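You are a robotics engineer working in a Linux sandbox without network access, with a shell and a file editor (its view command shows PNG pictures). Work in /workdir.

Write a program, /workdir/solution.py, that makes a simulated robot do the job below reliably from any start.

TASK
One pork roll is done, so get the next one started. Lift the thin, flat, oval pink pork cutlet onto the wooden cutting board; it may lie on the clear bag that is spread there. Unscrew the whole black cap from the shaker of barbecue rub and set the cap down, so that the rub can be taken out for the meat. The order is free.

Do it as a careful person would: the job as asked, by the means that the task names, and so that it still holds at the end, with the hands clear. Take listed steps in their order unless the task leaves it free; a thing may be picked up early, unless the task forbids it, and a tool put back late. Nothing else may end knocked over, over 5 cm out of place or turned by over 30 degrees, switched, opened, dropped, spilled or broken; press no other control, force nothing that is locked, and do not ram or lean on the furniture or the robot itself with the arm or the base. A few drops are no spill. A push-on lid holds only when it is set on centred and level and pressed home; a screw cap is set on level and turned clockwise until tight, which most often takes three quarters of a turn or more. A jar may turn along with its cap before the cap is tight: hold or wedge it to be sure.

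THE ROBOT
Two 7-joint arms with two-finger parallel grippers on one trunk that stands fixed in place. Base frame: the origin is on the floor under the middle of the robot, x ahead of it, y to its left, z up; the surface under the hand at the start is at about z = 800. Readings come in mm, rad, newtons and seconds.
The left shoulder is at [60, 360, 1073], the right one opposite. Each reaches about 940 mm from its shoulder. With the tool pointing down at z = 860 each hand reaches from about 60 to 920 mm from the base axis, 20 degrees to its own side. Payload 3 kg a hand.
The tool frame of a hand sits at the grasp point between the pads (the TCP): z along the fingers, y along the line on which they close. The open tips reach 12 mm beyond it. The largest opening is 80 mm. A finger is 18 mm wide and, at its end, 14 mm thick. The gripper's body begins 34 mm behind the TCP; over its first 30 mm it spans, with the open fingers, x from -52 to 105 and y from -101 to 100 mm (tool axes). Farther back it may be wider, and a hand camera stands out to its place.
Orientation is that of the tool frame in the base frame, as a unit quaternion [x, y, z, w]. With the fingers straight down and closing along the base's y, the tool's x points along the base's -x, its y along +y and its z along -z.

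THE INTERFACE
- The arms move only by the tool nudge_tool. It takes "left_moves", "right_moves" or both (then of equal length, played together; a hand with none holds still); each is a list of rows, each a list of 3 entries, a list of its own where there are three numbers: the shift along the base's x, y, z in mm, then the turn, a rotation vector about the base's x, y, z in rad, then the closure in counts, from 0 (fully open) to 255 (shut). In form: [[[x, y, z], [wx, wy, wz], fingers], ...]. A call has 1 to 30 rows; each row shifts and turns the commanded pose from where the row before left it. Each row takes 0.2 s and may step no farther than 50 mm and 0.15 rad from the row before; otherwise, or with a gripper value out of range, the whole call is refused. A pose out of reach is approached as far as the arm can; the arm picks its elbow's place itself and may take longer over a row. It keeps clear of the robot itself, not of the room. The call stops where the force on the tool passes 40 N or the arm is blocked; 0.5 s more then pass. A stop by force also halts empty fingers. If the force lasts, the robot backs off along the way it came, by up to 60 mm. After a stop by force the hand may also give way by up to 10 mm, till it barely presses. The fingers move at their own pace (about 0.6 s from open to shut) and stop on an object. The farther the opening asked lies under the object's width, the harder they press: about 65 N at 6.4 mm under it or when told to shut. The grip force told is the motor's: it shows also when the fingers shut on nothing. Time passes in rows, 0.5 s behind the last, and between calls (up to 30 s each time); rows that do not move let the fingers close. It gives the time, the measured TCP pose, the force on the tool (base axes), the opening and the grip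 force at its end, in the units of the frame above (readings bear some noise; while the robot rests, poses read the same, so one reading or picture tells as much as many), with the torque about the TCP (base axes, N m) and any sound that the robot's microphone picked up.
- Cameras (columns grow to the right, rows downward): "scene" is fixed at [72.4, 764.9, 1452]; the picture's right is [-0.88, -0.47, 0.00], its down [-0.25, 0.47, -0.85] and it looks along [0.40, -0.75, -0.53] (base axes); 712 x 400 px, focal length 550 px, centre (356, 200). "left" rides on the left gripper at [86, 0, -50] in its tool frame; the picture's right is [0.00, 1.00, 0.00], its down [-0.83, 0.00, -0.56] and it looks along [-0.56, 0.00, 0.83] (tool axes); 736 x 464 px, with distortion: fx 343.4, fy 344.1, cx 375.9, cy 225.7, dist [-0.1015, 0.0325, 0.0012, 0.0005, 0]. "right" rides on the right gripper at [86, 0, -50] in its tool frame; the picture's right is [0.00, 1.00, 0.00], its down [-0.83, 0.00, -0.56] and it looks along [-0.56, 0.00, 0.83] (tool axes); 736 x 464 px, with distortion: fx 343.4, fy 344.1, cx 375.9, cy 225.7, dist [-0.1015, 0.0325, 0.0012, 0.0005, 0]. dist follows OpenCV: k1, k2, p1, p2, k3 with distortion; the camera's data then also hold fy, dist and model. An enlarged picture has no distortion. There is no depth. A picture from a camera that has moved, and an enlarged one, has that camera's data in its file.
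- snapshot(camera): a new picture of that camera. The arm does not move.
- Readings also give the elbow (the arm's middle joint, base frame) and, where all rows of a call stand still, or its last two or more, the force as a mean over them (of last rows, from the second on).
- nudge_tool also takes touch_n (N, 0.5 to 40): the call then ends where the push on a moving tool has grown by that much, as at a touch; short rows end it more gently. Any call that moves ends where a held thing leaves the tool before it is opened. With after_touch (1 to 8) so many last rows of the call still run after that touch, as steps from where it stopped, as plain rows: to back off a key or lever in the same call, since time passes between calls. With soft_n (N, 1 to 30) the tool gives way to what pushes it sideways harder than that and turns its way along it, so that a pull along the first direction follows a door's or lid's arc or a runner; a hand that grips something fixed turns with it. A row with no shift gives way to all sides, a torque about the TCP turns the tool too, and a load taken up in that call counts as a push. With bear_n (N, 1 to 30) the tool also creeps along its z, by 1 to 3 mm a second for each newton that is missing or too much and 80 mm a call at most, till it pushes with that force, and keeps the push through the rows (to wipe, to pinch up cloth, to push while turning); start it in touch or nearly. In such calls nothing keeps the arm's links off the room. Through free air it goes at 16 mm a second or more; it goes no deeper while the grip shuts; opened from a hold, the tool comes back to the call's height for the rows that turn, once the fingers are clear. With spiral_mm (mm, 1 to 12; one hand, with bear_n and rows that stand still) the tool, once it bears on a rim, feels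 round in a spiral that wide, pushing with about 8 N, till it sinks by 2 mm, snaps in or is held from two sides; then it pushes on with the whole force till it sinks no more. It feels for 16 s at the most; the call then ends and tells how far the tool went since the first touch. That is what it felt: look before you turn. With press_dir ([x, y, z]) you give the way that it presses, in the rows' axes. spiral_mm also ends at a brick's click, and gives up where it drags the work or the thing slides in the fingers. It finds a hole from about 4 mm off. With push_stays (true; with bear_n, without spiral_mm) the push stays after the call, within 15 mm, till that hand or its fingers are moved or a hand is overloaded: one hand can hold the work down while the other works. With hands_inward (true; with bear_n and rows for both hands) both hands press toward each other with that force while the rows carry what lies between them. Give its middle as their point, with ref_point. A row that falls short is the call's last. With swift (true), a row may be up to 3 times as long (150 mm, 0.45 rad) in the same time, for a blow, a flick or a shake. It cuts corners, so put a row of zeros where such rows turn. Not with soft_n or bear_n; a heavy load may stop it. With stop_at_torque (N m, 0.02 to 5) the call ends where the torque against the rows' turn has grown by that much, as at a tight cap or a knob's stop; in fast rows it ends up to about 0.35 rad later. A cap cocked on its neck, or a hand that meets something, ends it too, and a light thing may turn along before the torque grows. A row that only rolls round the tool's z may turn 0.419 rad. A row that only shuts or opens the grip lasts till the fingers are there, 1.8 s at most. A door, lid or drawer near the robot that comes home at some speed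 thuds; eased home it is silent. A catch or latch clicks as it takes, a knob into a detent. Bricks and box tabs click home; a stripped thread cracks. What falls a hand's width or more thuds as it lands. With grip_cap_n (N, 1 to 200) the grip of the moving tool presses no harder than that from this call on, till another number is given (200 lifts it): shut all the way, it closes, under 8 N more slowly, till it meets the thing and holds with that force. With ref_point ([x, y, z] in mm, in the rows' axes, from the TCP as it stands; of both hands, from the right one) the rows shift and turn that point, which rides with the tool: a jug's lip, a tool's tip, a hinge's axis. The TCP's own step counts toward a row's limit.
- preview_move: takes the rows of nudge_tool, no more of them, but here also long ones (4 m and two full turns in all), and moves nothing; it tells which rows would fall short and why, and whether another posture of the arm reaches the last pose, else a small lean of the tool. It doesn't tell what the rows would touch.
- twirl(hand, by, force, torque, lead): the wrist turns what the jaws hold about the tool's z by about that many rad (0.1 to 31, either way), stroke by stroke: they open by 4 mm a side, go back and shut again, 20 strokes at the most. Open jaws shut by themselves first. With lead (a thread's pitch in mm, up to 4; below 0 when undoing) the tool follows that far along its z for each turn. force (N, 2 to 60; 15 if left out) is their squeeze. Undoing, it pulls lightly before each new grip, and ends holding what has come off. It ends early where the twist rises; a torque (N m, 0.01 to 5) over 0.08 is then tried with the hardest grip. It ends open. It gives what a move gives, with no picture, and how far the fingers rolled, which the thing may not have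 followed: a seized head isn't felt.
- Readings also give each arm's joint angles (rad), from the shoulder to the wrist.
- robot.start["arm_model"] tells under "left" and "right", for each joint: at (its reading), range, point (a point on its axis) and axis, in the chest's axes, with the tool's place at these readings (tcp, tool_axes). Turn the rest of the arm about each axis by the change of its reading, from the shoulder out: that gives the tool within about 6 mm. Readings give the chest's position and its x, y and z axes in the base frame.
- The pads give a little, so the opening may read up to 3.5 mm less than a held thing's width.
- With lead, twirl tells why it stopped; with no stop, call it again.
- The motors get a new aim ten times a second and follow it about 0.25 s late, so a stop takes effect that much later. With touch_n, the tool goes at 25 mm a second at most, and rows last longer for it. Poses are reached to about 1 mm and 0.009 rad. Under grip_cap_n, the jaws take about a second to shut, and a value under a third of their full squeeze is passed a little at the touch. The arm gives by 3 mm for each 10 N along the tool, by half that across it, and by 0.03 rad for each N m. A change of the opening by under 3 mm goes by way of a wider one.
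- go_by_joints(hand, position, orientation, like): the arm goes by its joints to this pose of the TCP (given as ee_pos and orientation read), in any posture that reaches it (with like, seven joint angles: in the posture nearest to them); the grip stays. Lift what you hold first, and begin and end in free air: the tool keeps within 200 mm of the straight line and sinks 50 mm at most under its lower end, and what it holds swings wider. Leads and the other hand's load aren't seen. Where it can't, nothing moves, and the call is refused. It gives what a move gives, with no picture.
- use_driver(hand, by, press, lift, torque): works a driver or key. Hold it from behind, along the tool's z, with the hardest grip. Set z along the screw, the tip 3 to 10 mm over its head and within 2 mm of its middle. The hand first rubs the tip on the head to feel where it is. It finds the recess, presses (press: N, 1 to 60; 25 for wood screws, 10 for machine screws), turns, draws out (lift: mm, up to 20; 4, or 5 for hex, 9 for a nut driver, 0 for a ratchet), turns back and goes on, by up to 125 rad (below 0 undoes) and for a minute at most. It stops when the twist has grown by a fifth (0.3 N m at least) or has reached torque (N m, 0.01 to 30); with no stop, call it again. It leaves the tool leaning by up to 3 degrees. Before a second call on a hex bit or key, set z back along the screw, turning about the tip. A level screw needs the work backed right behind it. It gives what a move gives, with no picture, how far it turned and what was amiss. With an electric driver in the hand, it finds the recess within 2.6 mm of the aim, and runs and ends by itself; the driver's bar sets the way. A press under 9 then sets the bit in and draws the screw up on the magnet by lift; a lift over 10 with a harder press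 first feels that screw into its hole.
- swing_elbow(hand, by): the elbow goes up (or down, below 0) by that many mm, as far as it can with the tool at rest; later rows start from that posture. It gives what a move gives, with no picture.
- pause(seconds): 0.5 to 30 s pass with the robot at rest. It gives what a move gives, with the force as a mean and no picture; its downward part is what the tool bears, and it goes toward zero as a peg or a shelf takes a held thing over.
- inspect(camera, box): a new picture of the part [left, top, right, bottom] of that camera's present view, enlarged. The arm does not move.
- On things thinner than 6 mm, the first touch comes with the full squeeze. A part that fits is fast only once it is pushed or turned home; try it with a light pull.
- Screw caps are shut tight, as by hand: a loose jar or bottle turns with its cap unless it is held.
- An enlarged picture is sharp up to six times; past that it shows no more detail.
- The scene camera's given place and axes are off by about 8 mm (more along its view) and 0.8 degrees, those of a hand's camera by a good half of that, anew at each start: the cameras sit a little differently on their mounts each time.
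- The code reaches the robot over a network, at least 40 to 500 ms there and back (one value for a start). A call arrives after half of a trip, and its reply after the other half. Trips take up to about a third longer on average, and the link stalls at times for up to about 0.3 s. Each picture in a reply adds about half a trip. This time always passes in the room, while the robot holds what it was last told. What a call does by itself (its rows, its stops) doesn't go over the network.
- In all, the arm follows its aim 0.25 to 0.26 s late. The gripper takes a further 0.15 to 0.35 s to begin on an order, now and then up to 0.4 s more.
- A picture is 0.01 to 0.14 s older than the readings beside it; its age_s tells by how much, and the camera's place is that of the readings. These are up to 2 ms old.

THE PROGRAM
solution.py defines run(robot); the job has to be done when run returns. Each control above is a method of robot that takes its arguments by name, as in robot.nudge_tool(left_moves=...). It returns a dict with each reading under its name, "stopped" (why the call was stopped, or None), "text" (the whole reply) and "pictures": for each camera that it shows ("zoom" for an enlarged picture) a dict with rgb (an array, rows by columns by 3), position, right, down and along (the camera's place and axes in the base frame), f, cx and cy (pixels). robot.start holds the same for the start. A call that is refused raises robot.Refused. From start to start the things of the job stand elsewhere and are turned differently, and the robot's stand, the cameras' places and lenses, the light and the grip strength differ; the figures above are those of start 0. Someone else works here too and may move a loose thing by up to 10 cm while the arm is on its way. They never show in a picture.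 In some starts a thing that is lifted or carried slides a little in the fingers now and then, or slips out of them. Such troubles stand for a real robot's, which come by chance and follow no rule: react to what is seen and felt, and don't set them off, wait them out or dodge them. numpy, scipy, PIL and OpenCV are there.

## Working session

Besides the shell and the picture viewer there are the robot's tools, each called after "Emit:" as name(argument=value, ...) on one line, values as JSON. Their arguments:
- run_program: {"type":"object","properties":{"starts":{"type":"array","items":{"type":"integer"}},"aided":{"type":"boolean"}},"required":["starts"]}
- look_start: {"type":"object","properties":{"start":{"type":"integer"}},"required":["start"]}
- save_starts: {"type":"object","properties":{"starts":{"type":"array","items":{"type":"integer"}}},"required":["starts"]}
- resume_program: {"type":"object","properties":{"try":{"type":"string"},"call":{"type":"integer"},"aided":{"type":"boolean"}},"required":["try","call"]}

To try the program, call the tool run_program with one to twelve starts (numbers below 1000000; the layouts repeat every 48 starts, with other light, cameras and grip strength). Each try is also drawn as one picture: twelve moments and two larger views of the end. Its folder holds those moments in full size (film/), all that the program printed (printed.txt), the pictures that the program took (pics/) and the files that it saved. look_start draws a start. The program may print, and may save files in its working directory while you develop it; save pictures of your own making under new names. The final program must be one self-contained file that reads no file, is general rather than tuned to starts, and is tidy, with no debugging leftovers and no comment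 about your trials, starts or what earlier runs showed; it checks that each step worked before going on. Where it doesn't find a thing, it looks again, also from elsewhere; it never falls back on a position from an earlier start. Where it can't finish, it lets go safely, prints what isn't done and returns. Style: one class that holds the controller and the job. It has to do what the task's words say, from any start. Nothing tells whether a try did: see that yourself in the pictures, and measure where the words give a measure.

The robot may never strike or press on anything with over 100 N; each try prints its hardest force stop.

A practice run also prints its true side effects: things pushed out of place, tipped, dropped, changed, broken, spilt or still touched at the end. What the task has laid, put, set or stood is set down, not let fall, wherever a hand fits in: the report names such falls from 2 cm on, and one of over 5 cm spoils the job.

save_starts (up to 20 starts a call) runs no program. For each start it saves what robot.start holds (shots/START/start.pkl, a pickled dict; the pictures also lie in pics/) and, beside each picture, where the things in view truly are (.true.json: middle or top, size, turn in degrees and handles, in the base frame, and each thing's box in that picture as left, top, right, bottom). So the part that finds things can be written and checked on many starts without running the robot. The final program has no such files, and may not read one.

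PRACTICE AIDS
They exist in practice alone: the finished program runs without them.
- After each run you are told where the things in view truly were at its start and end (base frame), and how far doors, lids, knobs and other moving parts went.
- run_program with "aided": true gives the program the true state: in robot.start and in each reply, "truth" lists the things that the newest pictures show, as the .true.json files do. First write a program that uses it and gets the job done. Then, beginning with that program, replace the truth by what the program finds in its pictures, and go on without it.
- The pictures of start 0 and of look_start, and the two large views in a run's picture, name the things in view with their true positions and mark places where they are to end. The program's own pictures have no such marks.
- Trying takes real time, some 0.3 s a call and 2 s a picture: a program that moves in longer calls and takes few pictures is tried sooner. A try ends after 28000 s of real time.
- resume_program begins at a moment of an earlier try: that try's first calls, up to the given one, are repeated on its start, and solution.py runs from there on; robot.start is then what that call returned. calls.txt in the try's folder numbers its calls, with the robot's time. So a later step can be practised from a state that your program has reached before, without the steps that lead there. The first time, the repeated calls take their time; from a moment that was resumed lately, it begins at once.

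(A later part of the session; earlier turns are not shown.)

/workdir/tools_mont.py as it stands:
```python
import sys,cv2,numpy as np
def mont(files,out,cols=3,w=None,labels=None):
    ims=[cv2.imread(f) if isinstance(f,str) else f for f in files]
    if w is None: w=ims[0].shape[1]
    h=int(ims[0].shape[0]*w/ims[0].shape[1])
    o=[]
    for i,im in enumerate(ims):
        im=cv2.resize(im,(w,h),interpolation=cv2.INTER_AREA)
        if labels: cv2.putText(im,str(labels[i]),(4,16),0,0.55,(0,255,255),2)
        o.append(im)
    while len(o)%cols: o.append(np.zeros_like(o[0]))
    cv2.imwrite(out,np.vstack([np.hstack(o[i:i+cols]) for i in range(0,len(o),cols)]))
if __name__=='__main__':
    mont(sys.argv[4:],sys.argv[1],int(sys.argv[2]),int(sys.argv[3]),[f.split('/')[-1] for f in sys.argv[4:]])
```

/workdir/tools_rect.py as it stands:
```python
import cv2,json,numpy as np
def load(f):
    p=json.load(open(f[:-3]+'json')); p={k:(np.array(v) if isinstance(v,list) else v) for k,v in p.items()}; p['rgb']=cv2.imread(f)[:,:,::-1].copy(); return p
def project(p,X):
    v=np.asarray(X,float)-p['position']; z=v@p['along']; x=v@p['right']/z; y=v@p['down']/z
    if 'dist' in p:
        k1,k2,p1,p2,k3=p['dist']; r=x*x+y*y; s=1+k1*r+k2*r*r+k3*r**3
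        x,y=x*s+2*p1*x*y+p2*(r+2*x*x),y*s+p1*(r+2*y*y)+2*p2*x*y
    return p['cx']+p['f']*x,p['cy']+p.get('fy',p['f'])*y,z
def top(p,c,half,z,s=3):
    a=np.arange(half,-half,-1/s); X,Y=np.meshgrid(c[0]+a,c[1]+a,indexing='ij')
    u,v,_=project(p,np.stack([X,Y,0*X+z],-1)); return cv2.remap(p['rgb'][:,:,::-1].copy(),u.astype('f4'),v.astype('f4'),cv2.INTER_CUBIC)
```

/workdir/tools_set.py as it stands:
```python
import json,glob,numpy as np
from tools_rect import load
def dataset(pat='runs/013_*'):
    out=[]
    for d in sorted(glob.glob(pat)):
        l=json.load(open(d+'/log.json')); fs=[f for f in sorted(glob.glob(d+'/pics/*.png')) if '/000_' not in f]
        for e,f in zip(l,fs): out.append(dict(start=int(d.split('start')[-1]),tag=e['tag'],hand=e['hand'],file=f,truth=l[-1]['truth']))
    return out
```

```bash
cd /workdir && cat exp/e3.py; cat runs/008_start5/printed.txt | head -60; ls runs/008_start5/pics runs/006_start5/pics
```

```text
def quat(R): return Rot.from_matrix(R).as_quat().tolist()
def run(robot):
    b=B(robot)
    c=np.array(b.truth['black sifter cap']['centre']); 
    A=Arm(robot.start['arm_model']['left'],np.array(robot.start['chest position']))
    az=np.radians(-112); R=side(az,np.radians(7)); u=np.array([np.cos(az),np.sin(az),0])
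    hold=np.array([c[0],c[1],858.])-3*u
    q=A.ik(hold,R,[.4,.6,.2,2.3,1.6,1.3,.3]); print(q)
    pre=hold-80*u+[0,0,170]; q1=A.ik(pre,R,q); print(q1)
    o=b.take(robot.go_by_joints(hand='left',position=pre.tolist(),orientation=quat(R),like=q1.tolist())); b.rep('left'); print(o['left_joint angles'])
    o=b.move('left',hold-80*u+[0,0,15],R,step=25); b.rep('left'); print(o['left_joint angles'])
    b.snap('left')
    o=b.move('left',hold-80*u,R,step=10,touch_n=5); b.rep('left')
    o=b.move('left',hold,R,step=10,touch_n=5); b.rep('left'); print(o['left_joint angles'])
    b.snap('left')
    o=b.still('left',255,grip_cap_n=40); b.rep('left')
    b.zoom('scene',c-[0,0,30],300)
    Rr=rz(az-np.pi)@DOWN
    o=b.move('right',[c[0],c[1],1040],Rr); b.rep('right')
    b.snap('right')
    print(robot.preview_move(right_moves=[[[0,0,-105],[0,0,0],0],[[0,0,0],[0,0,.5],0],[[0,0,0],[0,0,.3],0],[[0,0,0],[0,0,.3],0],[[0,0,0],[0,0,.5],0]])['text'])
    o=b.move('right',[c[0],c[1],935],Rr,step=10,touch_n=5); b.rep('right'); print(o['text'])
    b.snap('right'); b.snap('left')
    b.zoom('scene',c,200)
 t=22.0 left p=[351.0, -7.5, 858.9] F=[-0.3, 0.0, -0.2] M=[-0.03, 0.0, 0.0] w=53.1 g=51.9 stop=None
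 t=23.1 right p=[350.0, -10.3, 935.2] F=[0.4, 0.2, -0.2] M=[0.02, 0.01, 0.01] w=80.1 g=0.2 stop=None
 t=23.1 left p=[351.0, -7.5, 858.9] F=[0.3, 0.7, 0.0] M=[-0.03, -0.03, 0.01] w=53.1 g=52.4 stop=None
shut t=24.8 right p=[350.2, -10.4, 935.3] F=[-0.4, -0.3, -1.2] M=[0.01, 0.05, -0.02] w=54.6 g=53.0 stop=None
turn -81 t=26.2 right p=[350.0, -9.9, 936.2] F=[-1.0, -0.6, 0.5] M=[0.01, 0.0, 0.02] w=54.6 g=53.1 stop=None
pull t=27.6 right p=[350.1, -10.2, 936.6] F=[-2.1, -1.9, -5.1] M=[-0.03, 0.01, -0.01] w=54.6 g=52.6 stop=None
[-0.7, -0.7, -4.6] [0.59, 0.94, 3.77]
    [350.0, -11.0, 926.0] 38.0 0 [915.0, 938.0] [350.0, -11.0, 866.0] -25.0 0
shut t=31.5 right p=[350.4, -10.2, 935.8] F=[0.5, -1.0, -0.6] M=[0.02, 0.02, 0.02] w=54.4 g=31.1 stop=None
turn -81 t=32.9 right p=[349.8, -10.0, 936.5] F=[-0.2, -0.1, 0.2] M=[-0.01, -0.1, 0.0] w=54.3 g=31.5 stop=None
pull t=34.4 right p=[349.7, -10.2, 936.9] F=[-0.2, -1.0, -4.2] M=[0.02, -0.05, 0.04] w=54.3 g=31.4 stop=None
[-0.04, 0.27, -4.82] [0.29, -0.29, 3.72]
    [350.0, -11.0, 927.0] 100.0 0 [915.0, 938.0] [350.0, -11.0, 866.0] -25.0 0
shut t=38.4 right p=[350.2, -10.5, 936.1] F=[0.4, -0.7, 0.3] M=[-0.01, 0.01, -0.02] w=54.2 g=25.4 stop=None
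turn -81 t=39.9 right p=[349.7, -10.3, 936.8] F=[0.2, -0.8, -0.5] M=[-0.01, -0.02, -0.03] w=54.2 g=25.8 stop=None
pull t=41.3 right p=[349.4, -10.4, 937.1] F=[0.8, 0.0, -4.6] M=[-0.01, -0.02, 0.0] w=54.2 g=25.8 stop=None
[0.46, -0.01, -4.7] [-0.3, -0.07, 4.11]
    [350.0, -11.0, 927.0] 163.0 0 [916.0, 939.0] [350.0, -11.0, 866.0] -25.0 0
shut t=45.4 right p=[350.3, -10.0, 936.8] F=[1.0, -2.1, 0.6] M=[-0.09, -0.05, 0.01] w=55.0 g=26.2 stop=None
turn -81 t=46.8 right p=[349.7, -9.7, 937.4] F=[-0.2, 0.0, 2.9] M=[-0.02, 0.0, 0.02] w=55.0 g=25.8 stop=None
pull t=48.7 right p=[349.7, -10.0, 937.9] F=[-0.4, -1.0, -5.7] M=[0.0, -0.02, -0.03] w=54.9 g=31.0 stop=None
[-0.26, -0.19, -5.09] [0.17, 0.14, 4.33]
    [350.0, -11.0, 928.0] -133.0 0 [917.0, 939.0] [350.0, -11.0, 866.0] -25.0 0
shut t=52.8 right p=[350.5, -10.2, 937.0] F=[0.7, -0.1, -0.1] M=[0.01, -0.04, 0.03] w=55.2 g=26.0 stop=None
turn -81 t=54.2 right p=[350.1, -10.1, 937.3] F=[-0.6, 0.1, -0.3] M=[-0.02, -0.02, 0.01] w=55.2 g=26.3 stop=None
pull t=55.6 right p=[349.8, -10.3, 940.8] F=[0.2, -0.3, -0.6] M=[-0.03, 0.01, -0.02] w=55.2 g=26.6 stop=None
[0.3, -0.06, -0.17] [-0.05, 0.4, 3.3]
    [350.0, -11.0, 931.0] -71.0 0 [920.0, 942.0] [350.0, -11.0, 865.0] -25.0 0
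 t=57.3 right p=[349.9, -10.2, 950.6] F=[0.1, 0.4, 0.3] M=[-0.01, -0.03, 0.0] w=55.2 g=25.3 stop=None
 t=59.7 right p=[349.6, -10.2, 975.3] F=[0.4, -0.8, 0.1] M=[0.02, -0.03, 0.0] w=55.2 g=31.2 stop=None
{'name': 'black sifter cap', 'centre': [350.0, -11.0, 966.0], 'size': [55.0, 55.0, 22.0], 'yaw': -71.0, 'tilt': 0, 'foot_top_z': [955.0, 977.0]}
runs/006_start5/pics:
000_left.json
000_left.png
000_right.json
000_right.png
000_scene.json
000_scene.png
003_left.json
003_left.png
007_left.json
007_left.png
010_zoom.json
010_zoom.png
012_right.json
012_right.png
016_right.json
016_right.png
017_left.json
017_left.png
018_zoom.json
018_zoom.png

runs/008_start5/pics:
020_zoom.json
020_zoom.png
027_right.json
027_right.png
033_right.json
033_right.png
039_right.json
039_right.png
045_right.json
045_right.png
052_right.json
052_right.png
054_left.json
054_left.png
057_left.json
057_left.png
058_right.json
058_right.png
```

```bash
cd /workdir && cat > t1.py <<'E'
from tools_set import *; from tools_rect import *
import json,glob
np.set_printoptions(precision=2,suppress=True,linewidth=160)
for d in sorted(glob.glob('runs/013*')):
    l=json.load(open(d+'/log.json'))
    print(d,[ (e['truth']['black sifter cap']['centre'][:2],e['truth']['pounded pork cutlet']['centre'][:2]) for e in (l[0],l[-1])])
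def samp(p,c,h,z):
    a=np.arange(-h,h,2.); X,Y=np.meshgrid(c[0]+a,c[1]+a); u,v,zz=project(p,np.stack([X,Y,0*X+z],-1))
    ok=(u>0)&(u<735)&(v>0)&(v<320)&(zz>0)
    if ok.mean()<.5: return np.zeros(3)*np.nan
    return np.median(p['rgb'][v[ok].astype(int),u[ok].astype(int)],0)
for d in dataset():
    if d['start'] not in (1,9,12,22): continue
    p=load(d['file']); c=np.array(d['truth']['pounded pork cutlet']['centre'][:2])
    t=samp(p,c+[100,-20],25,800); m=np.median(p['rgb'][:320].reshape(-1,3),0)
    print(d['start'],d['hand'],d['tag'],'table',t,'med',m,'cut',samp(p,c,25,808)/t,'wood',samp(p,c+[250,-90],12,820)/t,'bag',samp(p,c+[230,40],20,820)/t)
E
python3 t1.py
```

```text
runs/013_start1 [([220.0, 170.0], [399.0, 404.0]), ([220.0, 170.0], [399.0, 404.0])]
runs/013_start12 [([316.0, 224.0], [399.0, 304.0]), ([316.0, 224.0], [399.0, 304.0])]
runs/013_start17 [([537.0, -2.0], [499.0, 204.0]), ([537.0, -2.0], [499.0, 204.0])]
runs/013_start19 [([464.0, 161.0], [399.0, 304.0]), ([464.0, 161.0], [399.0, 304.0])]
runs/013_start2 [([296.0, 105.0], [399.0, 254.0]), ([296.0, 105.0], [399.0, 254.0])]
runs/013_start22 [([277.0, -145.0], [449.0, -46.0]), ([277.0, -145.0], [449.0, -46.0])]
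runs/013_start24 [([382.0, -217.0], [399.0, 204.0]), ([382.0, -217.0], [399.0, 204.0])]
runs/013_start27 [([285.0, 115.0], [399.0, 504.0]), ([285.0, 115.0], [399.0, 504.0])]
runs/013_start6 [([312.0, 53.0], [449.0, 54.0]), ([312.0, 53.0], [449.0, 54.0])]
runs/013_start9 [([261.0, -89.0], [399.0, -96.0]), ([261.0, -89.0], [399.0, -96.0])]
1 left survey table [137. 144. 142.] med [133. 137. 134.] cut [1.69 1.4  1.44] wood [nan nan nan] bag [nan nan nan]
1 right survey table [141. 145. 141.] med [128. 126. 119.] cut [1.61 1.32 1.33] wood [nan nan nan] bag [1.68 1.66 1.7 ]
1 left board table [123. 129. 126.] med [125. 127. 123.] cut [nan nan nan] wood [1.33 0.95 0.55] bag [1.57 1.4  1.41]
1 left cutlet table [126. 132. 129.] med [128. 133. 128.] cut [1.73 1.41 1.47] wood [1.39 1.01 0.57] bag [1.91 1.86 1.95]
1 right hover table [167. 171. 168.] med [146. 147. 139.] cut [1.53 1.47 1.51] wood [nan nan nan] bag [nan nan nan]
1 right hover table [nan nan nan] med [140. 142. 137.] cut [nan nan nan] wood [nan nan nan] bag [nan nan nan]
1 right hover table [nan nan nan] med [137. 136. 128.] cut [nan nan nan] wood [nan nan nan] bag [nan nan nan]
12 left survey table [129. 131. 125.] med [129. 128. 122.] cut [1.71 1.38 1.41] wood [nan nan nan] bag [nan nan nan]
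12 right survey table [124. 122. 115.] med [114. 108.  99.] cut [1.61 1.29 1.31] wood [nan nan nan] bag [1.89 1.83 1.92]
12 left board table [110. 111. 105.] med [114. 112. 105.] cut [nan nan nan] wood [1.35 0.96 0.58] bag [1.55 1.33 1.29]
12 left cutlet table [114. 115. 109.] med [116. 116. 108.] cut [1.78 1.47 1.52] wood [1.27 0.99 0.7 ] bag [2.07 1.97 2.1 ]
12 right hover table [119. 117. 112.] med [112. 108. 100.] cut [1.66 1.37 1.38] wood [nan nan nan] bag [1.42 1.21 1.12]
12 right hover table [141. 139. 133.] med [138. 134. 125.] cut [1.57 1.26 1.26] wood [1.32 0.96 0.58] bag [1.4  1.2  1.14]
12 right hover table [nan nan nan] med [123. 120. 112.] cut [nan nan nan] wood [nan nan nan] bag [nan nan nan]
22 left survey table [106. 109. 107.] med [109. 111. 109.] cut [1.73 1.36 1.38] wood [nan nan nan] bag [nan nan nan]
22 right survey table [122. 127. 127.] med [119. 121. 122.] cut [1.71 1.36 1.42] wood [nan nan nan] bag [nan nan nan]
22 left board table [ 99. 103. 101.] med [100. 101.  98.] cut [1.82 1.49 1.55] wood [1.36 0.94 0.54] bag [1.47 1.23 1.14]
22 left cutlet table [85. 88. 86.] med [85. 88. 83.] cut [1.79 1.43 1.49] wood [1.47 1.03 0.57] bag [2.21 2.09 2.14]
22 right hover table [131. 136. 136.] med [127. 130. 130.] cut [1.81 1.52 1.57] wood [nan nan nan] bag [nan nan nan]
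22 right hover table [126. 131. 132.] med [103. 104.  98.] cut [1.73 1.45 1.48] wood [1.31 0.93 0.55] bag [nan nan nan]
22 right hover table [nan nan nan] med [116. 119. 119.] cut [nan nan nan] wood [nan nan nan] bag [nan nan nan]
9 left survey table [120. 114. 103.] med [131. 122. 112.] cut [1.72 1.34 1.37] wood [nan nan nan] bag [nan nan nan]
9 right survey table [112. 114. 109.] med [114. 115. 108.] cut [1.73 1.39 1.41] wood [nan nan nan] bag [nan nan nan]
9 left board table [125. 118. 107.] med [132. 121. 108.] cut [nan nan nan] wood [1.43 1.02 0.59] bag [1.55 1.33 1.28]
9 left cutlet table [127. 120. 109.] med [125. 118. 104.] cut [1.7  1.38 1.42] wood [1.47 1.05 0.63] bag [2.01 2.06 2.2 ]
9 right hover table [112. 114. 110.] med [112. 112. 105.] cut [1.63 1.31 1.32] wood [nan nan nan] bag [nan nan nan]
9 right hover table [114. 117. 113.] med [105. 106.  99.] cut [1.68 1.37 1.39] wood [nan nan nan] bag [1.42 1.21 1.11]
9 right hover table [nan nan nan] med [118. 119. 112.] cut [nan nan nan] wood [nan nan nan] bag [nan nan nan]
```

```bash
cd /workdir && python3 - <<'E'
from tools_set import *; from tools_rect import *; from tools_mont import mont
ims=[];lab=[]
for d in dataset():
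    if d['tag']=='survey' or (d['tag']=='hover' and d['start'] in (1,22,24,9)):
        p=load(d['file']); c=np.array(d['truth']['black sifter cap']['centre'][:2]+[890.])
        u,v,z=project(p,c); a=int(75*p['f']/z)
        if not(0<u<736 and 0<v<464): continue
        im=cv2.getRectSubPix(p['rgb'][:,:,::-1].copy(),(2*a,2*a),(float(u),float(v)))
        ims.append(cv2.resize(im,(230,230),interpolation=cv2.INTER_CUBIC)); lab.append(f"{d['start']}{d['hand'][0]}")
mont(ims,'v/a.png',8,230,lab)
E
```

```text
(no output)
```

View /workdir/v/a.png

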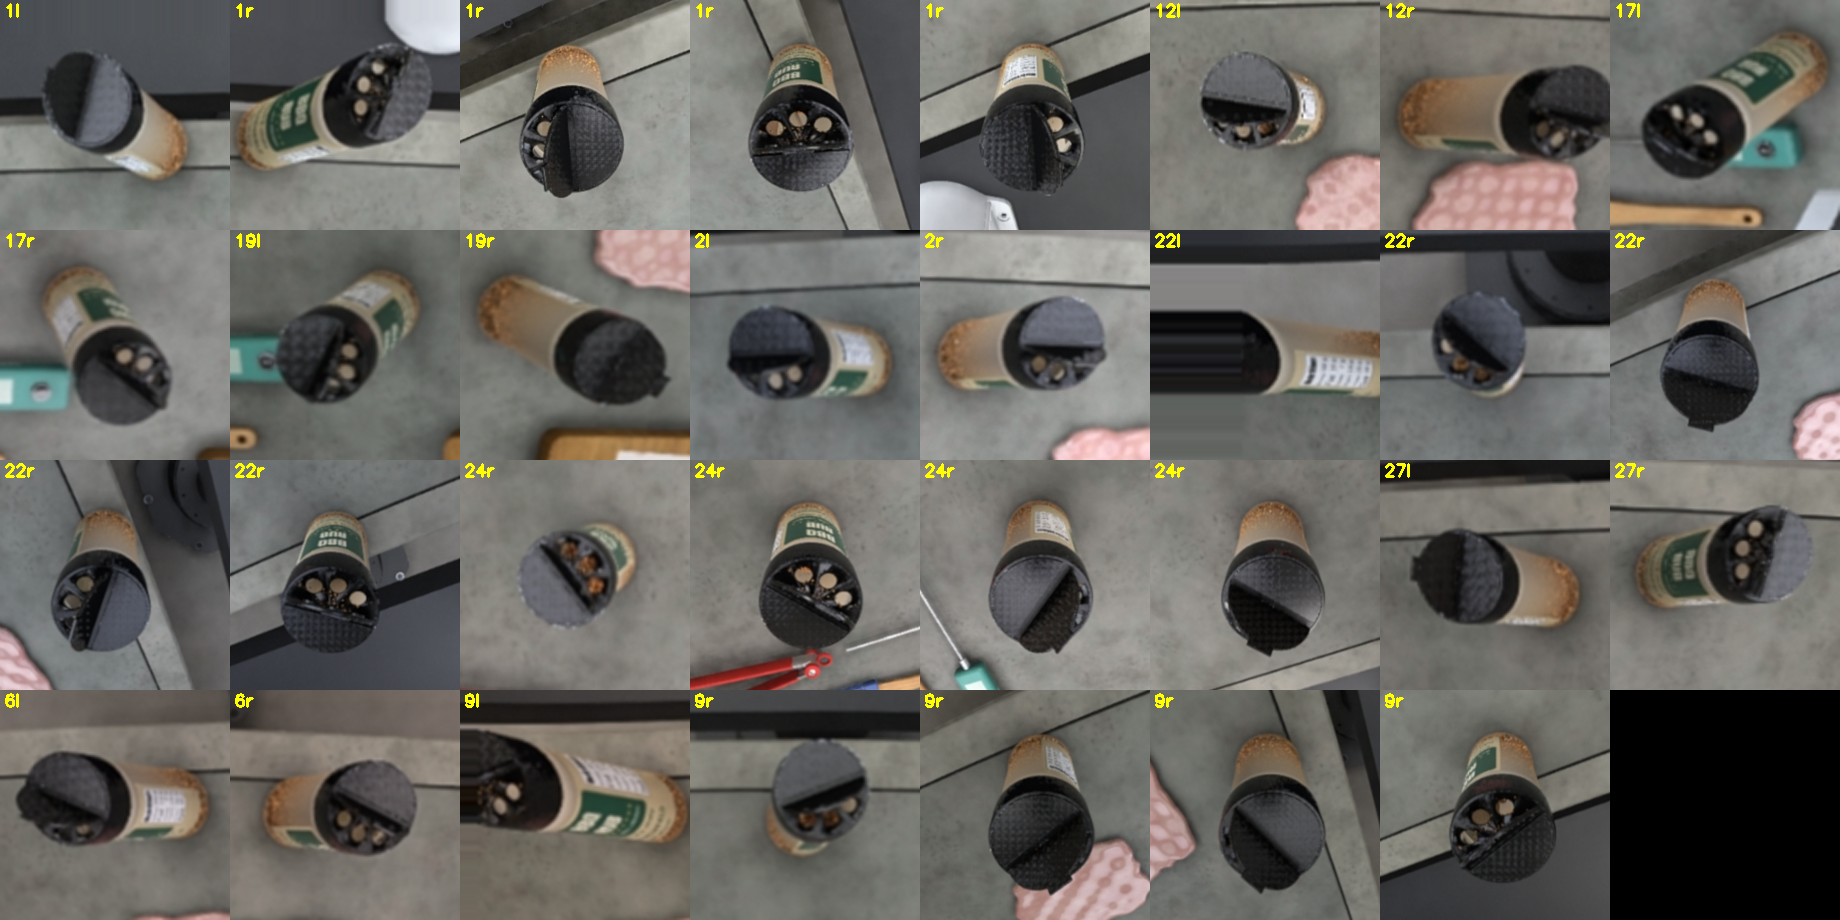

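```bash
mkdir -p /workdir/src && cd /workdir && cat > src/vis.py <<'E'
import cv2
import numpy as np
from scipy.spatial.transform import Rotation
TABLE = 800.0
BOARD_TOP = 820.0
CELL = 2.0
MAP_X = np.arange(100.0, 1100.0, CELL)
MAP_Y = np.arange(-700.0, 900.0, CELL)
MAP = np.stack(np.meshgrid(MAP_X, MAP_Y, indexing="ij"), -1)
RADIUS=27.5
CAP_FOOT=913.

def unit(a):
    return np.stack([np.cos(a), np.sin(a)], -1)
def ramp(v, zero, one):
    return np.clip((v - zero) / (one - zero), 0.0, 1.0)
def disc(d):
    n = int(d / CELL) | 1
    return cv2.getStructuringElement(cv2.MORPH_ELLIPSE, (n, n))

def sample(view, xy, z):
    """Colours (table = 1, 1, 1) that a view shows at base-frame points, and where it shows any."""
    xy = np.asarray(xy, np.float32)
    shape = xy.shape[:-1]
    ray = np.concatenate([xy, np.broadcast_to(np.float32(z), shape)[..., None]], -1) - np.float32(view["position"])
    axes = np.float32([view["right"], view["down"], view["along"]])
    x, y, depth = np.moveaxis(ray @ axes.T, -1, 0)
    x, y = x / np.maximum(depth, 1), y / np.maximum(depth, 1)
    k1, k2, p1, p2, _ = np.float32(view["dist"])
    r2 = np.minimum(x * x + y * y, 4)
    gain = 1 + k1 * r2 + k2 * r2 * r2
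    u = view["cx"] + view["f"] * (x * gain + 2 * p1 * x * y + p2 * (r2 + 2 * x * x))
    v = view["cy"] + view["fy"] * (y * gain + 2 * p2 * x * y + p1 * (r2 + 2 * y * y))
    height, width = view["colour"].shape[:2]
    fingers = (y > 0.24) & (abs(x) > 0.26) & (abs(x) < 0.4 + 1.1 * y)
    seen = (depth > 1) & (u > 0) & (u < width - 1) & (v > 0) & (v < height - 1) & ~fingers
    flat = (-1, shape[-1]) if len(shape) < 3 else (shape[0], -1)
    colour = cv2.remap(view["colour"], np.float32(u).reshape(flat), np.float32(v).reshape(flat), cv2.INTER_LINEAR, borderMode=cv2.BORDER_REPLICATE)
    return colour.reshape(*shape, 3), seen

def balance(view, casts, name):
    view["colour"] = cv2.GaussianBlur(view["rgb"].astype(np.float32) + 2, (0, 0), 0.7)
    colour, seen = sample(view, MAP[70:260:4, ::4], TABLE)
    colour = colour[seen]
    light = colour.mean(-1)
    tint = colour / light[:, None]
    if name not in casts:
        casts[name] = np.median(tint[(np.ptp(tint, axis=1) < 0.25) & (light > 60) & (light < 200)], 0)
    grey = (abs(tint - casts[name]).max(1) < 0.035) & (light > 50) & (light < 210)
    level = np.median(light[grey]) if grey.sum() > 30 else 125.0
    view["colour"] /= np.float32(casts[name] * level)
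    return view

def pinkness(c):
    return (0.47 * c[..., 0] + 0.37 * c[..., 2]) / c[..., 1] - 0.87

def find_cutlet(view, z=TABLE+8):
    colour, seen = sample(view, MAP, z)
    colour = cv2.GaussianBlur(colour, (0, 0), 0.8)
    pink = pinkness(colour)
    mask = (seen & (pink > 0.055) & (colour[..., 1] > 0.95)).astype(np.uint8)
    mask = cv2.morphologyEx(mask, cv2.MORPH_CLOSE, disc(10))
    out=[]
    for contour in cv2.findContours(mask, cv2.RETR_EXTERNAL, cv2.CHAIN_APPROX_SIMPLE)[0]:
        area = cv2.contourArea(contour) * CELL ** 2
        if area < 2500: continue
        blob = cv2.drawContours(np.zeros_like(mask), [contour], 0, 1, -1) > 0
        points = MAP[blob]
        spread, axes = np.linalg.eigh(np.cov(points.T))
        rim = (cv2.dilate(blob.astype(np.uint8), disc(10)) > 0) & ~blob
        out.append(dict(centre=points.mean(0), area=area, size=4*np.sqrt(spread), axis=np.degrees(np.arctan2(axes[1,1],axes[0,1]))%180,
             solid=area/(cv2.contourArea(cv2.convexHull(contour))*CELL**2), whole=seen[rim].mean(), pink=np.percentile(pink[blob],[10,50,90]), g=np.percentile(colour[blob][:,1],[10,50])))
    return out

def shaker_score(view, xy):
    to = np.float32(view["position"][:2]) - xy
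    facing = np.arctan2(to[..., 1], to[..., 0])[..., None]
    ring = lambda radius, angles: xy[..., None, :] + radius * unit(facing + np.radians(angles))
    front = np.linspace(-60, 60, 7)
    wall, s1 = sample(view, ring(RADIUS, front), CAP_FOOT + 11)
    shoulder, s2 = sample(view, ring(RADIUS, front), CAP_FOOT - 10)
    foot, s3 = sample(view, ring(RADIUS - 2, front), TABLE + 10)
    beside, _ = sample(view, ring(RADIUS + 9, [-90, 90]), TABLE + 20)
    return ((ramp(wall.mean(-1), 0.65, 0.4) * s1).mean(-1)
            * (ramp(shoulder[..., 0], 0.6, 0.9) * ramp(shoulder[..., 0] / shoulder[..., 2], 1.0, 1.15) * s2).mean(-1)
            * (ramp(foot[..., 0] / foot[..., 2], 1.2, 1.5) * ramp(foot[...,0],.6,.9) * s3).mean(-1)
            * ramp(beside[..., 0] / beside[..., 2], 1.6, 1.3).mean(-1))

def fit_cap(view, guess):
    for reach, step, gap in ((24, 1.5, 2.0), (2.5, 0.25, 0.8)):
        steps = np.arange(-reach, reach + step, step)
        xy = guess + np.stack(np.meshgrid(steps, steps), -1)
        to = np.array(view["position"][:2]) - guess
        normals = unit(np.arctan2(to[1], to[0]) + np.radians(np.linspace(-85, 85, 35)))
        inside, seen = sample(view, xy[..., None, :] + (RADIUS - gap) * normals, CAP_FOOT)
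        outside, _ = sample(view, xy[..., None, :] + (RADIUS + gap) * normals, CAP_FOOT)
        score = (np.clip(outside.mean(-1) - inside.mean(-1), 0, 0.6) * ramp(inside.mean(-1),.8,.5) * seen).mean(-1)
        guess = xy.reshape(-1, 2)[score.argmax()]
    return guess, score.max()
E
cat > t2.py <<'E'
import sys,time; sys.path.insert(0,'src')
from vis import *; from tools_set import *
np.set_printoptions(precision=2,suppress=True,linewidth=200)
casts={}
for d in dataset():
    p=load(d['file']); balance(p,casts,(d['start'],d['hand']))
    c=np.array(d['truth']['pounded pork cutlet']['centre'][:2])
    if d['start'] in (1,12,22,9):
      for b in find_cutlet(p):
        if b['whole']>.9: print(d['start'],d['tag'],b['centre']-c,int(b['area']),b['size'],round(b['axis']),round(b['solid'],2),round(b['whole'],2),b['pink'],b['g'])
E
python3 t2.py
```

```text
1 survey [150.09 261.21] 8798 [103.24 133.67] 52 0.73 0.93 [0.06 0.11 0.18] [0.87 1.1 ]
1 survey [ 2.99 -6.39] 11336 [100.63 151.03] 90 0.96 1.0 [0.06 0.08 0.09] [1.29 1.44]
1 survey [ 465.57 -589.45] 3512 [ 27.21 234.47] 91 0.66 0.95 [0.06 0.09 0.14] [0.87 1.06]
1 survey [ 333.61 -546.01] 9262 [112.46 114.11] 150 0.98 1.0 [0.11 0.16 0.19] [0.93 1.01]
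1 survey [ -7.77 -17.46] 9136 [ 92.02 139.47] 93 0.85 1.0 [0.05 0.07 0.09] [1.29 1.4 ]
1 board [201.37 274.94] 14022 [119.36 240.83] 12 0.62 1.0 [0.06 0.11 0.17] [0.87 1.07]
1 cutlet [-1.35 -5.01] 11290 [100.63 150.49] 90 0.96 1.0 [0.07 0.08 0.1 ] [1.24 1.43]
1 hover [ 328.18 -539.47] 8746 [106.82 113.25] 124 0.91 1.0 [0.09 0.14 0.17] [1.   1.06]
1 hover [-16.24  -4.91] 4272 [ 68.11 144.03] 91 0.47 1.0 [0.04 0.07 0.09] [1.11 1.2 ]
12 survey [140.09 260.52] 9986 [111.23 141.43] 30 0.79 0.91 [0.06 0.13 0.21] [0.81 1.06]
12 survey [-7.34 -3.51] 11154 [ 99.62 150.03] 92 0.96 1.0 [0.07 0.08 0.1 ] [1.25 1.4 ]
12 survey [0.61 6.72] 11562 [101.85 152.32] 92 0.96 1.0 [0.07 0.09 0.1 ] [1.25 1.38]
12 board [189.39 274.72] 13262 [118.81 236.19] 12 0.6 1.0 [0.06 0.11 0.18] [0.84 1.06]
12 cutlet [-0.67  4.56] 10868 [ 98.98 147.4 ] 91 0.96 1.0 [0.07 0.08 0.1 ] [1.27 1.47]
12 hover [0.16 9.46] 10240 [101.1  138.67] 98 0.91 1.0 [0.06 0.08 0.1 ] [1.32 1.48]
12 hover [152.53 282.61] 6388 [109.46 175.5 ] 55 0.44 0.94 [0.06 0.09 0.15] [0.88 1.02]
12 hover [ 4.31 -3.4 ] 8586 [ 81.58 161.58] 94 0.78 1.0 [0.06 0.08 0.1 ] [1.2  1.31]
22 survey [5.69 3.12] 11216 [100.72 149.51] 91 0.96 1.0 [0.08 0.09 0.12] [1.18 1.31]
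22 survey [ -0.48 -11.12] 11082 [ 99.35 149.72] 92 0.95 1.0 [0.07 0.08 0.1 ] [1.26 1.39]
22 board [205.92 273.51] 14394 [116.2  251.49] 14 0.62 1.0 [0.06 0.11 0.19] [0.88 1.07]
22 cutlet [-1.53 -6.57] 11272 [100.46 150.47] 90 0.96 1.0 [0.07 0.09 0.11] [1.26 1.45]
22 hover [ -9.1  -14.49] 9584 [ 91.   146.19] 95 0.87 1.0 [0.05 0.06 0.09] [1.26 1.53]
22 hover [-0.13 -7.48] 9208 [ 89.36 145.  ] 98 0.87 1.0 [0.05 0.07 0.1 ] [1.19 1.39]
9 survey [ -5.56 -11.77] 11836 [103.04 153.97] 89 0.96 1.0 [0.07 0.09 0.11] [1.12 1.24]
9 survey [145.49 274.63] 9428 [109.8  133.26] 50 0.77 0.91 [0.06 0.12 0.19] [0.86 1.1 ]
9 survey [0.28 2.52] 11760 [102.8  153.22] 90 0.96 1.0 [0.07 0.08 0.1 ] [1.24 1.37]
9 board [202.34 281.18] 17676 [114.27 257.02] 13 0.72 1.0 [0.06 0.12 0.21] [0.85 1.1 ]
9 cutlet [1.64 3.63] 11878 [103.49 153.7 ] 90 0.96 1.0 [0.07 0.08 0.1 ] [1.2  1.38]
9 hover [237.68 294.73] 15156 [133.24 335.02] 12 0.51 1.0 [0.06 0.1  0.17] [0.88 1.06]
9 hover [9.03 5.17] 9610 [ 88.69 160.29] 97 0.83 1.0 [0.06 0.08 0.1 ] [1.19 1.44]
9 hover [-1.43 -2.7 ] 11480 [101.34 151.92] 91 0.96 1.0 [0.06 0.08 0.1 ] [1.2  1.35]
```

```bash
cd /workdir && cat > t3.py <<'E'
import sys,time; sys.path.insert(0,'src')
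from vis import *; from tools_set import *
np.set_printoptions(precision=2,suppress=True,linewidth=200)
casts={}; H={}
for d in dataset():
    p=load(d['file']); balance(p,casts,(d['start'],d['hand']))
    c=np.array(d['truth']['black sifter cap']['centre'][:2])
    G=np.float32(MAP[20:330:2,::2]); t=time.time(); s=shaker_score(p,G); t=time.time()-t
    near=np.linalg.norm(G-c,axis=-1)<30
    i=np.unravel_index((s*near).argmax(),s.shape); j=np.unravel_index((s*~near).argmax(),s.shape)
    txt=f"{d['start']} {d['tag']} {d['hand']} off {np.linalg.norm(p['position'][:2]-c):.0f} true {s[i]:.2f} {G[i]-c if s[i]>0 else ''} other {s[j]:.2f} {G[j]}"
    if d['tag']=='hover':
        g,sc=fit_cap(p,c+[7,-6.]); txt+=f" fit {g-c} {sc:.2f}"; H.setdefault(d['start'],[]).append(g-c)
    print(txt)
print(t)
for k,v in H.items(): print(k,(v[0]+v[2])/2)
E
python3 t3.py
```

```text
1 survey left off 193 true 0.47 [0. 2.] other 0.14 [ 632. -188.]
1 survey right off 320 true 0.55 [-4. -2.] other 0.12 [ 496. -316.]
1 board left off 462 true 0.00  other 0.58 [732. 724.]
1 cutlet left off 363 true 0.00  other 0.01 [640. 288.]
1 hover right off 85 true 0.56 [ 0. -2.] other 0.06 [204. 144.] fit [-0.5 -2.5] 0.45
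1 hover right off 86 true 0.18 [0. 2.] other 0.02 [184. 192.] fit [ 1.75 -1.  ] 0.42
1 hover right off 87 true 0.22 [0. 2.] other 0.03 [216. 132.] fit [1.   1.25] 0.41
12 survey left off 108 true 0.09 [-8.  0.] other 0.02 [580. -52.]
12 survey right off 351 true 0.80 [ 0. 16.] other 0.12 [340. 256.]
12 board left off 292 true 0.00  other 0.58 [716. 624.]
12 cutlet left off 186 true 0.80 [0. 8.] other 0.04 [300. 252.]
12 hover right off 88 true 0.41 [0. 8.] other 0.08 [628. 496.] fit [-0.75  6.25] 0.45
12 hover right off 86 true 0.48 [-8.  0.] other 0.05 [284. 228.] fit [-6.   -0.25] 0.39
12 hover right off 85 true 0.18 [ 0. -4.] other 0.03 [288. 192.] fit [ 0.25 -6.  ] 0.36
17 survey left off 392 true 0.53 [-1. -2.] other 0.09 [556. -32.]
17 survey right off 244 true 0.33 [ 7. -6.] other 0.05 [744. 444.]
17 board left off 294 true 0.54 [3. 2.] other 0.03 [756. 500.]
17 cutlet left off 296 true 0.76 [-5.  2.] other 0.04 [564.  12.]
17 hover right off 88 true 0.32 [-1. -6.] other 0.12 [ 608. -356.] fit [-1.25 -5.  ] 0.45
17 hover right off 86 true 0.21 [ 7. -2.] other 0.19 [724. 368.] fit [ 5.25 -0.5 ] 0.37
17 hover right off 85 true 0.63 [-1.  6.] other 0.05 [552.  24.] fit [0.25 6.  ] 0.40
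19 survey left off 215 true 0.52 [-4. -1.] other 0.03 [584. -56.]
19 survey right off 318 true 0.70 [0. 3.] other 0.06 [436. 184.]
19 board left off 233 true 0.60 [-4.  3.] other 0.55 [728. 624.]
19 cutlet left off 237 true 0.50 [4. 3.] other 0.04 [432. 152.]
19 hover right off 86 true 0.32 [-4. -1.] other 0.12 [ 508. -220.] fit [-3.   -0.25] 0.46
19 hover right off 86 true 0.53 [ 0. -1.] other 0.25 [608. 484.] fit [-0.25 -3.25] 0.44
19 hover right off 86 true 0.56 [ 4. -1.] other 0.03 [484. 184.] fit [ 3.   -0.75] 0.42
2 survey left off 227 true 0.78 [ 8. -1.] other 0.02 [568. -48.]
2 survey right off 237 true 0.55 [ 4. -5.] other 0.04 [ 500. -432.]
2 board left off 349 true 0.00  other 0.58 [728. 572.]
2 cutlet left off 257 true 0.00  other 0.01 [636. 148.]
2 hover right off 86 true 0.36 [ 0. -5.] other 0.03 [584. -32.] fit [-0.25 -2.75] 0.47
2 hover right off 86 true 0.47 [ 4. -1.] other 0.07 [672. 172.] fit [ 3.25 -0.5 ] 0.42
2 hover right off 85 true 0.49 [0. 3.] other 0.03 [272.  84.] fit [0.75 3.  ] 0.42
22 survey left off 480 true 0.79 [7. 5.] other 0.06 [724. 384.]
22 survey right off 54 true 0.00 [-21. -15.] other 0.19 [ 556. -656.]
22 board left off 368 true 0.00  other 0.26 [740. 264.]
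22 cutlet left off 251 true 0.80 [-1. -3.] other 0.08 [ 304. -160.]
22 hover right off 87 true 0.49 [ -1. -11.] other 0.18 [656. 120.] fit [-0.25 -9.  ] 0.45
22 hover right off 86 true 0.34 [7. 1.] other 0.03 [ 688. -116.] fit [8.5 0. ] 0.49
22 hover right off 85 true 0.21 [-1.  9.] other 0.02 [ 280. -112.] fit [-1.    9.25] 0.41
24 survey left off 548 true 0.00  other 0.04 [ 568. -112.]
24 survey right off 101 true 0.02 [2. 5.] other 0.04 [ 492. -268.]
24 board left off 518 true 0.00  other 0.57 [728. 528.]
24 cutlet left off 509 true 0.00  other 0.00 [616.  88.]
24 hover right off 88 true 0.22 [2. 5.] other 0.04 [ 548. -312.] fit [-0.25  3.25] 0.47
24 hover right off 88 true 0.24 [-6.  1.] other 0.07 [ 592. -188.] fit [-4.   -1.75] 0.40
24 hover right off 87 true 0.33 [ 2. -7.] other 0.04 [ 376. -248.] fit [ 1.   -5.25] 0.43
27 survey left off 222 true 0.73 [7. 1.] other 0.46 [672. 820.]
27 survey right off 249 true 0.26 [-9.  5.] other 0.21 [ 448. -608.]
27 board left off 534 true 0.00  other 0.61 [728. 828.]
27 cutlet left off 486 true 0.08 [ 3. -7.] other 0.02 [316. 100.]
27 hover right off 86 true 0.64 [-5.  1.] other 0.12 [512. -44.] fit [-6.5  1.5] 0.43
27 hover right off 87 true 0.10 [-5. -3.] other 0.05 [584. 172.] fit [-2.25 -5.5 ] 0.37
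27 hover right off 86 true 0.10 [ 3. -3.] other 0.01 [300.  84.] fit [ 5.25 -1.25] 0.42
6 survey left off 279 true 0.79 [-4. -1.] other 0.08 [728. 376.]
6 survey right off 185 true 0.51 [ 4. -1.] other 0.13 [ 516. -592.]
6 board left off 317 true 0.00  other 0.35 [756. 392.]
6 cutlet left off 161 true 0.93 [0. 3.] other 0.05 [304.  88.]
6 hover right off 90 true 0.48 [ 0. -1.] other 0.39 [624. 292.] fit [ 0.25 -2.25] 0.47
6 hover right off 86 true 0.56 [4. 3.] other 0.03 [344.  52.] fit [2.75 1.25] 0.43
6 hover right off 86 true 0.19 [0. 3.] other 0.03 [280.  24.] fit [-0.25  3.75] 0.46
9 survey left off 425 true 0.82 [ -9. -11.] other 0.09 [ 692. -200.]
9 survey right off 81 true 0.16 [-1.  5.] other 0.17 [ 636. -680.]
9 board left off 308 true 0.00  other 0.56 [712. 236.]
9 cutlet left off 159 true 0.63 [-5.  5.] other 0.03 [ 248. -132.]
9 hover right off 86 true 0.35 [3. 5.] other 0.32 [584. 152.] fit [1.75 3.5 ] 0.44
9 hover right off 86 true 0.62 [-5.  1.] other 0.06 [716.  20.] fit [-3.5   1.25] 0.44
9 hover right off 87 true 0.35 [-1. -3.] other 0.09 [ 244. -116.] fit [-1.   -4.25] 0.43
0.24601387977600098
1 [ 0.25 -0.62]
12 [-0.25  0.12]
17 [-0.5  0.5]
19 [ 0.  -0.5]
2 [0.25 0.12]
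22 [-0.62  0.12]
24 [ 0.38 -1.  ]
27 [-0.62  0.12]
6 [0.   0.75]
9 [ 0.38 -0.38]
```

```bash
cd /workdir && cat > src/job.py <<'E'
"""Lay the pork cutlet on the cutting board; unscrew the rub shaker's cap and set it down.

Lengths are in mm, angles in rad, places in the base frame. A hand's attitude is a yaw about the
vertical and a pitch: 0 with the fingers straight down, a right angle with the fingers level and
the camera on top. Things are found in the pictures of the two hand cameras.
"""
import cv2
import numpy as np
from scipy.spatial.transform import Rotation

SIDE = {"left": 1, "right": -1}
OTHER = {"left": "right", "right": "left"}
OPEN = 80.0
NONE = [0.0, 0.0, 0.0]
REACH = (295.0, 795.0)                  # of a hand that points down, from its shoulder
ELBOW_OUT = np.array([0.4, 0.6, 0.2, 2.3, 1.6, 1.3, 0.3])       # left arm with a level hand
MIRROR = np.array([-1, 1, -1, 1, -1, 1, -1])

TABLE = 800.0
HOVER = 1050.0                          # the fingers pass over everything on the table
BOARD_SIZE = np.array([538.0, 386.0])
BOARD_TOP = TABLE + 20
CUTLET_SIZE = np.array([100.0, 150.0])
CARRY = BOARD_TOP + 66                  # the cutlet's drooping rim clears the board
PINCH_OPENING = 55.0
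CAP_RADIUS = 27.5
CAP_FOOT = TABLE + 113                  # the cap's lower rim, on the shaker
CAP_GRIP = 22.0                         # the TCP over that rim
HOLD = TABLE + 58                       # where the shaker's body is held
HOLD_PITCH = np.radians(83)
STROKE = 1.1                            # the most that a hand can turn over the holding hand
THREAD_RISE = 0.52                      # of the cap in one stroke

CELL = 2.0                              # the table seen from above, cell by cell
MAP = np.float32(np.mgrid[100:1100:CELL, -700:900:CELL].transpose(1, 2, 0))

# Places of the left and of the right hand, and their pitch, from which the table is looked over.
STATIONS = [((400, 200, 1250), (400, -200, 1250), 0.38), ((400, 430, 1250), (400, 30, 1250), 0.38)]
FAR_STATIONS = [((600, 450, 1250), (580, 0, 1250), 0.25)]
SPARE_STATIONS = [((480, 80, 1200), (460, -340, 1200), 0.3), ((480, 600, 1200), (480, 150, 1200), 0.3)]


def unit(angle):
    return np.stack([np.cos(angle), np.sin(angle)], -1)


def bearing(vector):
    return np.arctan2(vector[..., 1], vector[..., 0])


def length(vector):
    return np.linalg.norm(vector, axis=-1)


def at(place, height):
    return np.array([place[0], place[1], height], float)


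def ramp(value, zero, one):
    return np.clip((value - zero) / (one - zero), 0.0, 1.0)


def attitude(yaw, pitch):
    return Rotation.from_euler("ZY", [yaw, pitch + np.pi])


def box_gap(points, centre, yaw, low, high):
    """Distance of points from a turned rectangle, below 0 inside it."""
    local = (points - centre) @ np.array([unit(yaw), unit(yaw + np.pi / 2)]).T
    beyond = np.maximum(np.array(low) - local, local - np.array(high))
    return length(np.maximum(beyond, 0)) + np.minimum(beyond.max(-1), 0)


def hand_gap(points, place, yaw):
    """Distance, seen from above, of points from a hand that points down at a place."""
    return np.minimum(box_gap(points, place, yaw, (-32, -102), (32, 102)),
                      box_gap(points, place, yaw, (-112, -45), (55, 60)))


def disc(width):
    return cv2.getStructuringElement(cv2.MORPH_ELLIPSE, (int(width / CELL) | 1,) * 2)


def room(free):
    """Distance from each cell of the map to the nearest one that is not free."""
    return CELL * cv2.distanceTransform(np.uint8(free), cv2.DIST_L2, 5)


def read(cells, places):
    index = np.clip(np.round((places - MAP[0, 0]) / CELL).astype(int), 0, np.array(cells.shape) - 1)
    return cells[index[..., 0], index[..., 1]]


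def sample(view, places, height):
    """The colours that a view shows at places of a given height, and which of them it sees."""
    shape = places.shape[:-1]
    points = np.concatenate([places, np.broadcast_to(height, shape)[..., None]], -1)
    rays = np.float32(points - view["position"]) @ np.float32([view["right"], view["down"], view["along"]]).T
    depth = np.maximum(rays[..., 2], 1)
    x, y = rays[..., 0] / depth, rays[..., 1] / depth
    k1, k2, p1, p2 = np.float32(view["dist"][:4])
    r2 = np.minimum(x * x + y * y, 4)
    gain = 1 + k1 * r2 + k2 * r2 * r2
    u = view["cx"] + view["f"] * (x * gain + 2 * p1 * x * y + p2 * (r2 + 2 * x * x))
    v = view["cy"] + view["fy"] * (y * gain + 2 * p2 * x * y + p1 * (r2 + 2 * y * y))
    rows, columns = view["colour"].shape[:2]
    half_gap = view["opening"] / 200
    fingers = (y > 0.24) & (abs(x) > half_gap - 0.12) & (abs(x) < half_gap + 1.3 * y)
    seen = (depth > 1) & (u > 0) & (u < columns - 1) & (v > 0) & (v < rows - 1) & ~fingers
    colour = cv2.remap(view["colour"], np.float32(u).reshape(shape[0], -1), np.float32(v).reshape(shape[0], -1),
                       cv2.INTER_LINEAR, borderMode=cv2.BORDER_REPLICATE)
    return colour.reshape(*shape, 3), seen


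def share(views, height, test):
    """For each cell of the map, the share of the views that see it in which its colour passes a test."""
    passed, count = 0.0, 1e-6
    for view in views:
        colour, seen = sample(view, MAP, height)
        passed, count = passed + test(cv2.GaussianBlur(colour, (0, 0), 0.8)) * seen, count + seen
    return np.float32(passed / count)


def pinkness(colour):
    """Near 0 for grey, white, wood and any mix of them."""
    return (0.47 * colour[..., 0] + 0.37 * colour[..., 2]) / colour[..., 1] - 0.87


def is_table(colour):
    light = colour.mean(-1)
    return (abs(light - 1.05) < 0.35) & (np.ptp(colour, axis=-1) < 0.085 * light)


def is_wood(colour):
    red, green, blue = np.moveaxis(colour, -1, 0)
    return (red > 1.55 * blue) & (green > 0.6 * red) & (green > 0.6)


def is_wood_or_bag(colour):
    red, green, blue = np.moveaxis(colour, -1, 0)
    return (abs(pinkness(colour) - 0.012) < 0.045) & (red > 0.97 * blue) & (red > 0.95) & (green > 0.55 * red)


def find_cutlet(views, board):
    """The pale pink patch that is most like the cutlet: its middle, long axis and outline."""
    best = None
    for view in views:
        height = np.where(board["inside"] > 0, BOARD_TOP, TABLE) + 8
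        colour, seen = sample(view, MAP, height)
        colour = cv2.GaussianBlur(colour, (0, 0), 0.8)
        pink = pinkness(colour)
        for level in (0.025, 0.045, 0.06, 0.075):
            mask = cv2.morphologyEx(np.uint8(seen & (pink > level) & (colour[..., 1] > 0.85)), cv2.MORPH_CLOSE, disc(8))
            mask = cv2.morphologyEx(mask, cv2.MORPH_OPEN, disc(6))
            for contour in cv2.findContours(mask, cv2.RETR_EXTERNAL, cv2.CHAIN_APPROX_SIMPLE)[0]:
                area = cv2.contourArea(contour)
                if not 3500 < area * CELL ** 2 < 16000:
                    continue
                patch = cv2.drawContours(np.zeros_like(mask), [contour], 0, 1, -1)
                whole = seen[cv2.dilate(patch, disc(10)) > patch].mean()
                patch = patch > 0
                spread, axes = np.linalg.eigh(np.cov(MAP[patch].T))
                score = (np.exp(-np.sum(np.log(4 * np.sqrt(spread) / CUTLET_SIZE) ** 2) / 0.5)
                         * ramp(area / cv2.contourArea(cv2.convexHull(contour)), 0.65, 0.95) * ramp(whole, 0.75, 1.0)
                         * ramp(np.percentile(pink[patch], 85), 0.19, 0.15) * ramp(np.percentile(pink[patch], 85), 0.055, 0.07))
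                if score > (best["score"] if best else 0.3):
                    best = dict(score=score, place=MAP[patch].mean(0).astype(float), axis=bearing(axes[:, 1]),
                                outline=MAP[contour[:, 0, 1], contour[:, 0, 0]])
    return best


def find_board(views):
    """The board's rectangle, fitted to the edges of the wood, and the free room on it."""
    wood = share(views, BOARD_TOP, is_wood)[::2, ::2]
    cells = 2 * CELL * np.mgrid[-90:91, -90:91].transpose(1, 2, 0)
    best = (0.0, None, None)
    for yaw in np.radians(np.arange(-90, 90, 2)):
        gap = box_gap(cells, 0, yaw, -BOARD_SIZE / 2, BOARD_SIZE / 2)
        band = np.float32(-np.sign(gap) * (abs(gap) < 16))
        fit = cv2.filter2D(wood, -1, band / (band > 0).sum(), borderType=cv2.BORDER_CONSTANT)
        if fit.max() > best[0]:
            best = (fit.max(), MAP[::2, ::2].reshape(-1, 2)[fit.argmax()], yaw)
    score, middle, yaw = best
    if score < 0.2:
        return None
    inside = -box_gap(MAP, middle, yaw, -BOARD_SIZE / 2, BOARD_SIZE / 2)
    taken = cv2.morphologyEx(np.uint8(share(views, BOARD_TOP, is_wood_or_bag) < 0.5), cv2.MORPH_OPEN, disc(10))
    return dict(score=score, middle=middle, yaw=yaw, inside=inside, room=np.minimum(room(taken == 0), inside))


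def find_shaker(views):
    """The place where the views show a black wall over a tan shoulder and a foot of orange rub."""
    places = MAP[20:320:2, 50:-50:2]
    front = np.linspace(-1.05, 1.05, 7)
    sharp, tolerant = 0.0, 0.0
    for view in views:
        facing = bearing(np.float32(view["position"][:2]) - places)[..., None]

        def ring(radius, angles, height):
            return sample(view, places[..., None, :] + radius * unit(facing + np.float32(angles)), height)

        wall, wall_seen = ring(CAP_RADIUS, front, CAP_FOOT + 11)
        top, _ = ring(CAP_RADIUS - 8, front + np.pi, CAP_FOOT + 23)
        shoulder, _ = ring(CAP_RADIUS, front, CAP_FOOT - 10)
        foot, foot_seen = ring(CAP_RADIUS - 2, front, TABLE + 10)
        beside, _ = ring(CAP_RADIUS + 10, [-1.5, -0.8, 0.0, 0.8, 1.5], TABLE)
        score = ((ramp(wall.mean(-1), 0.65, 0.4) * wall_seen).mean(-1) * ramp(top[..., 0], 1.1, 0.8).mean(-1)
                 * (ramp(shoulder[..., 0], 0.6, 0.9) * ramp(shoulder[..., 0] / shoulder[..., 2], 1.0, 1.15)).mean(-1)
                 * (ramp(foot[..., 0] / foot[..., 2], 1.2, 1.5) * ramp(foot[..., 0], 0.6, 0.9) * foot_seen).mean(-1)
                 * ramp(beside[..., 0] / beside[..., 2], 1.5, 1.2).mean(-1) ** 2)
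        sharp = sharp + cv2.GaussianBlur(np.float32(score), (0, 0), 1.5)
        tolerant = tolerant + cv2.dilate(np.float32(score), disc(14))
    index = (tolerant + sharp).argmax()
    return places.reshape(-1, 2)[index].astype(float) if tolerant.flat[index] > 0.35 else None


def fit_cap(view, place, foot=CAP_FOOT):
    """The middle of the cap near a place, from the near half of its lower rim; None if it is not there."""
    normals = unit(bearing(view["position"][:2] - place) + np.linspace(-1.48, 1.48, 35))
    for reach, step, gap in ((30, 1.5, 2.0), (2.5, 0.25, 0.8)):
        places = place + np.mgrid[-reach:reach + step:step, -reach:reach + step:step].reshape(2, -1).T
        inner, seen = sample(view, places[:, None] + (CAP_RADIUS - gap) * normals, foot)
        outer, _ = sample(view, places[:, None] + (CAP_RADIUS + gap) * normals, foot)
        inner, outer = inner.mean(-1), outer.mean(-1)
        score = (ramp(outer / inner, 1.1, 1.8) * ramp(inner, 0.8, 0.5) * seen).mean(-1)
        sharpness = np.clip(outer - inner, 0, 0.6).mean(-1)
        index = (score + sharpness).argmax()
        place = places[index]
    return place if score[index] > 0.55 else None


class PorkPrep:
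    """Drives the two arms through the job. A step that cannot be finished raises RuntimeError."""

    def __init__(self, robot):
        self.robot = robot
        self.state = dict(robot.start)
        self.model = robot.start["arm_model"]
        self.opening = {hand: OPEN for hand in SIDE}
        self.upright = {hand: robot.start[hand + "_joint angles"] for hand in SIDE}
        self.cast = {}
        self.meat_places = []

    # Readings and moves

    def call(self, control, **arguments):
        reply = getattr(self.robot, control)(**arguments)
        self.state.update(reply)
        return reply

    def position(self, hand):
        return np.array(self.state[hand + "_ee_pos"], float)

    def width(self, hand):
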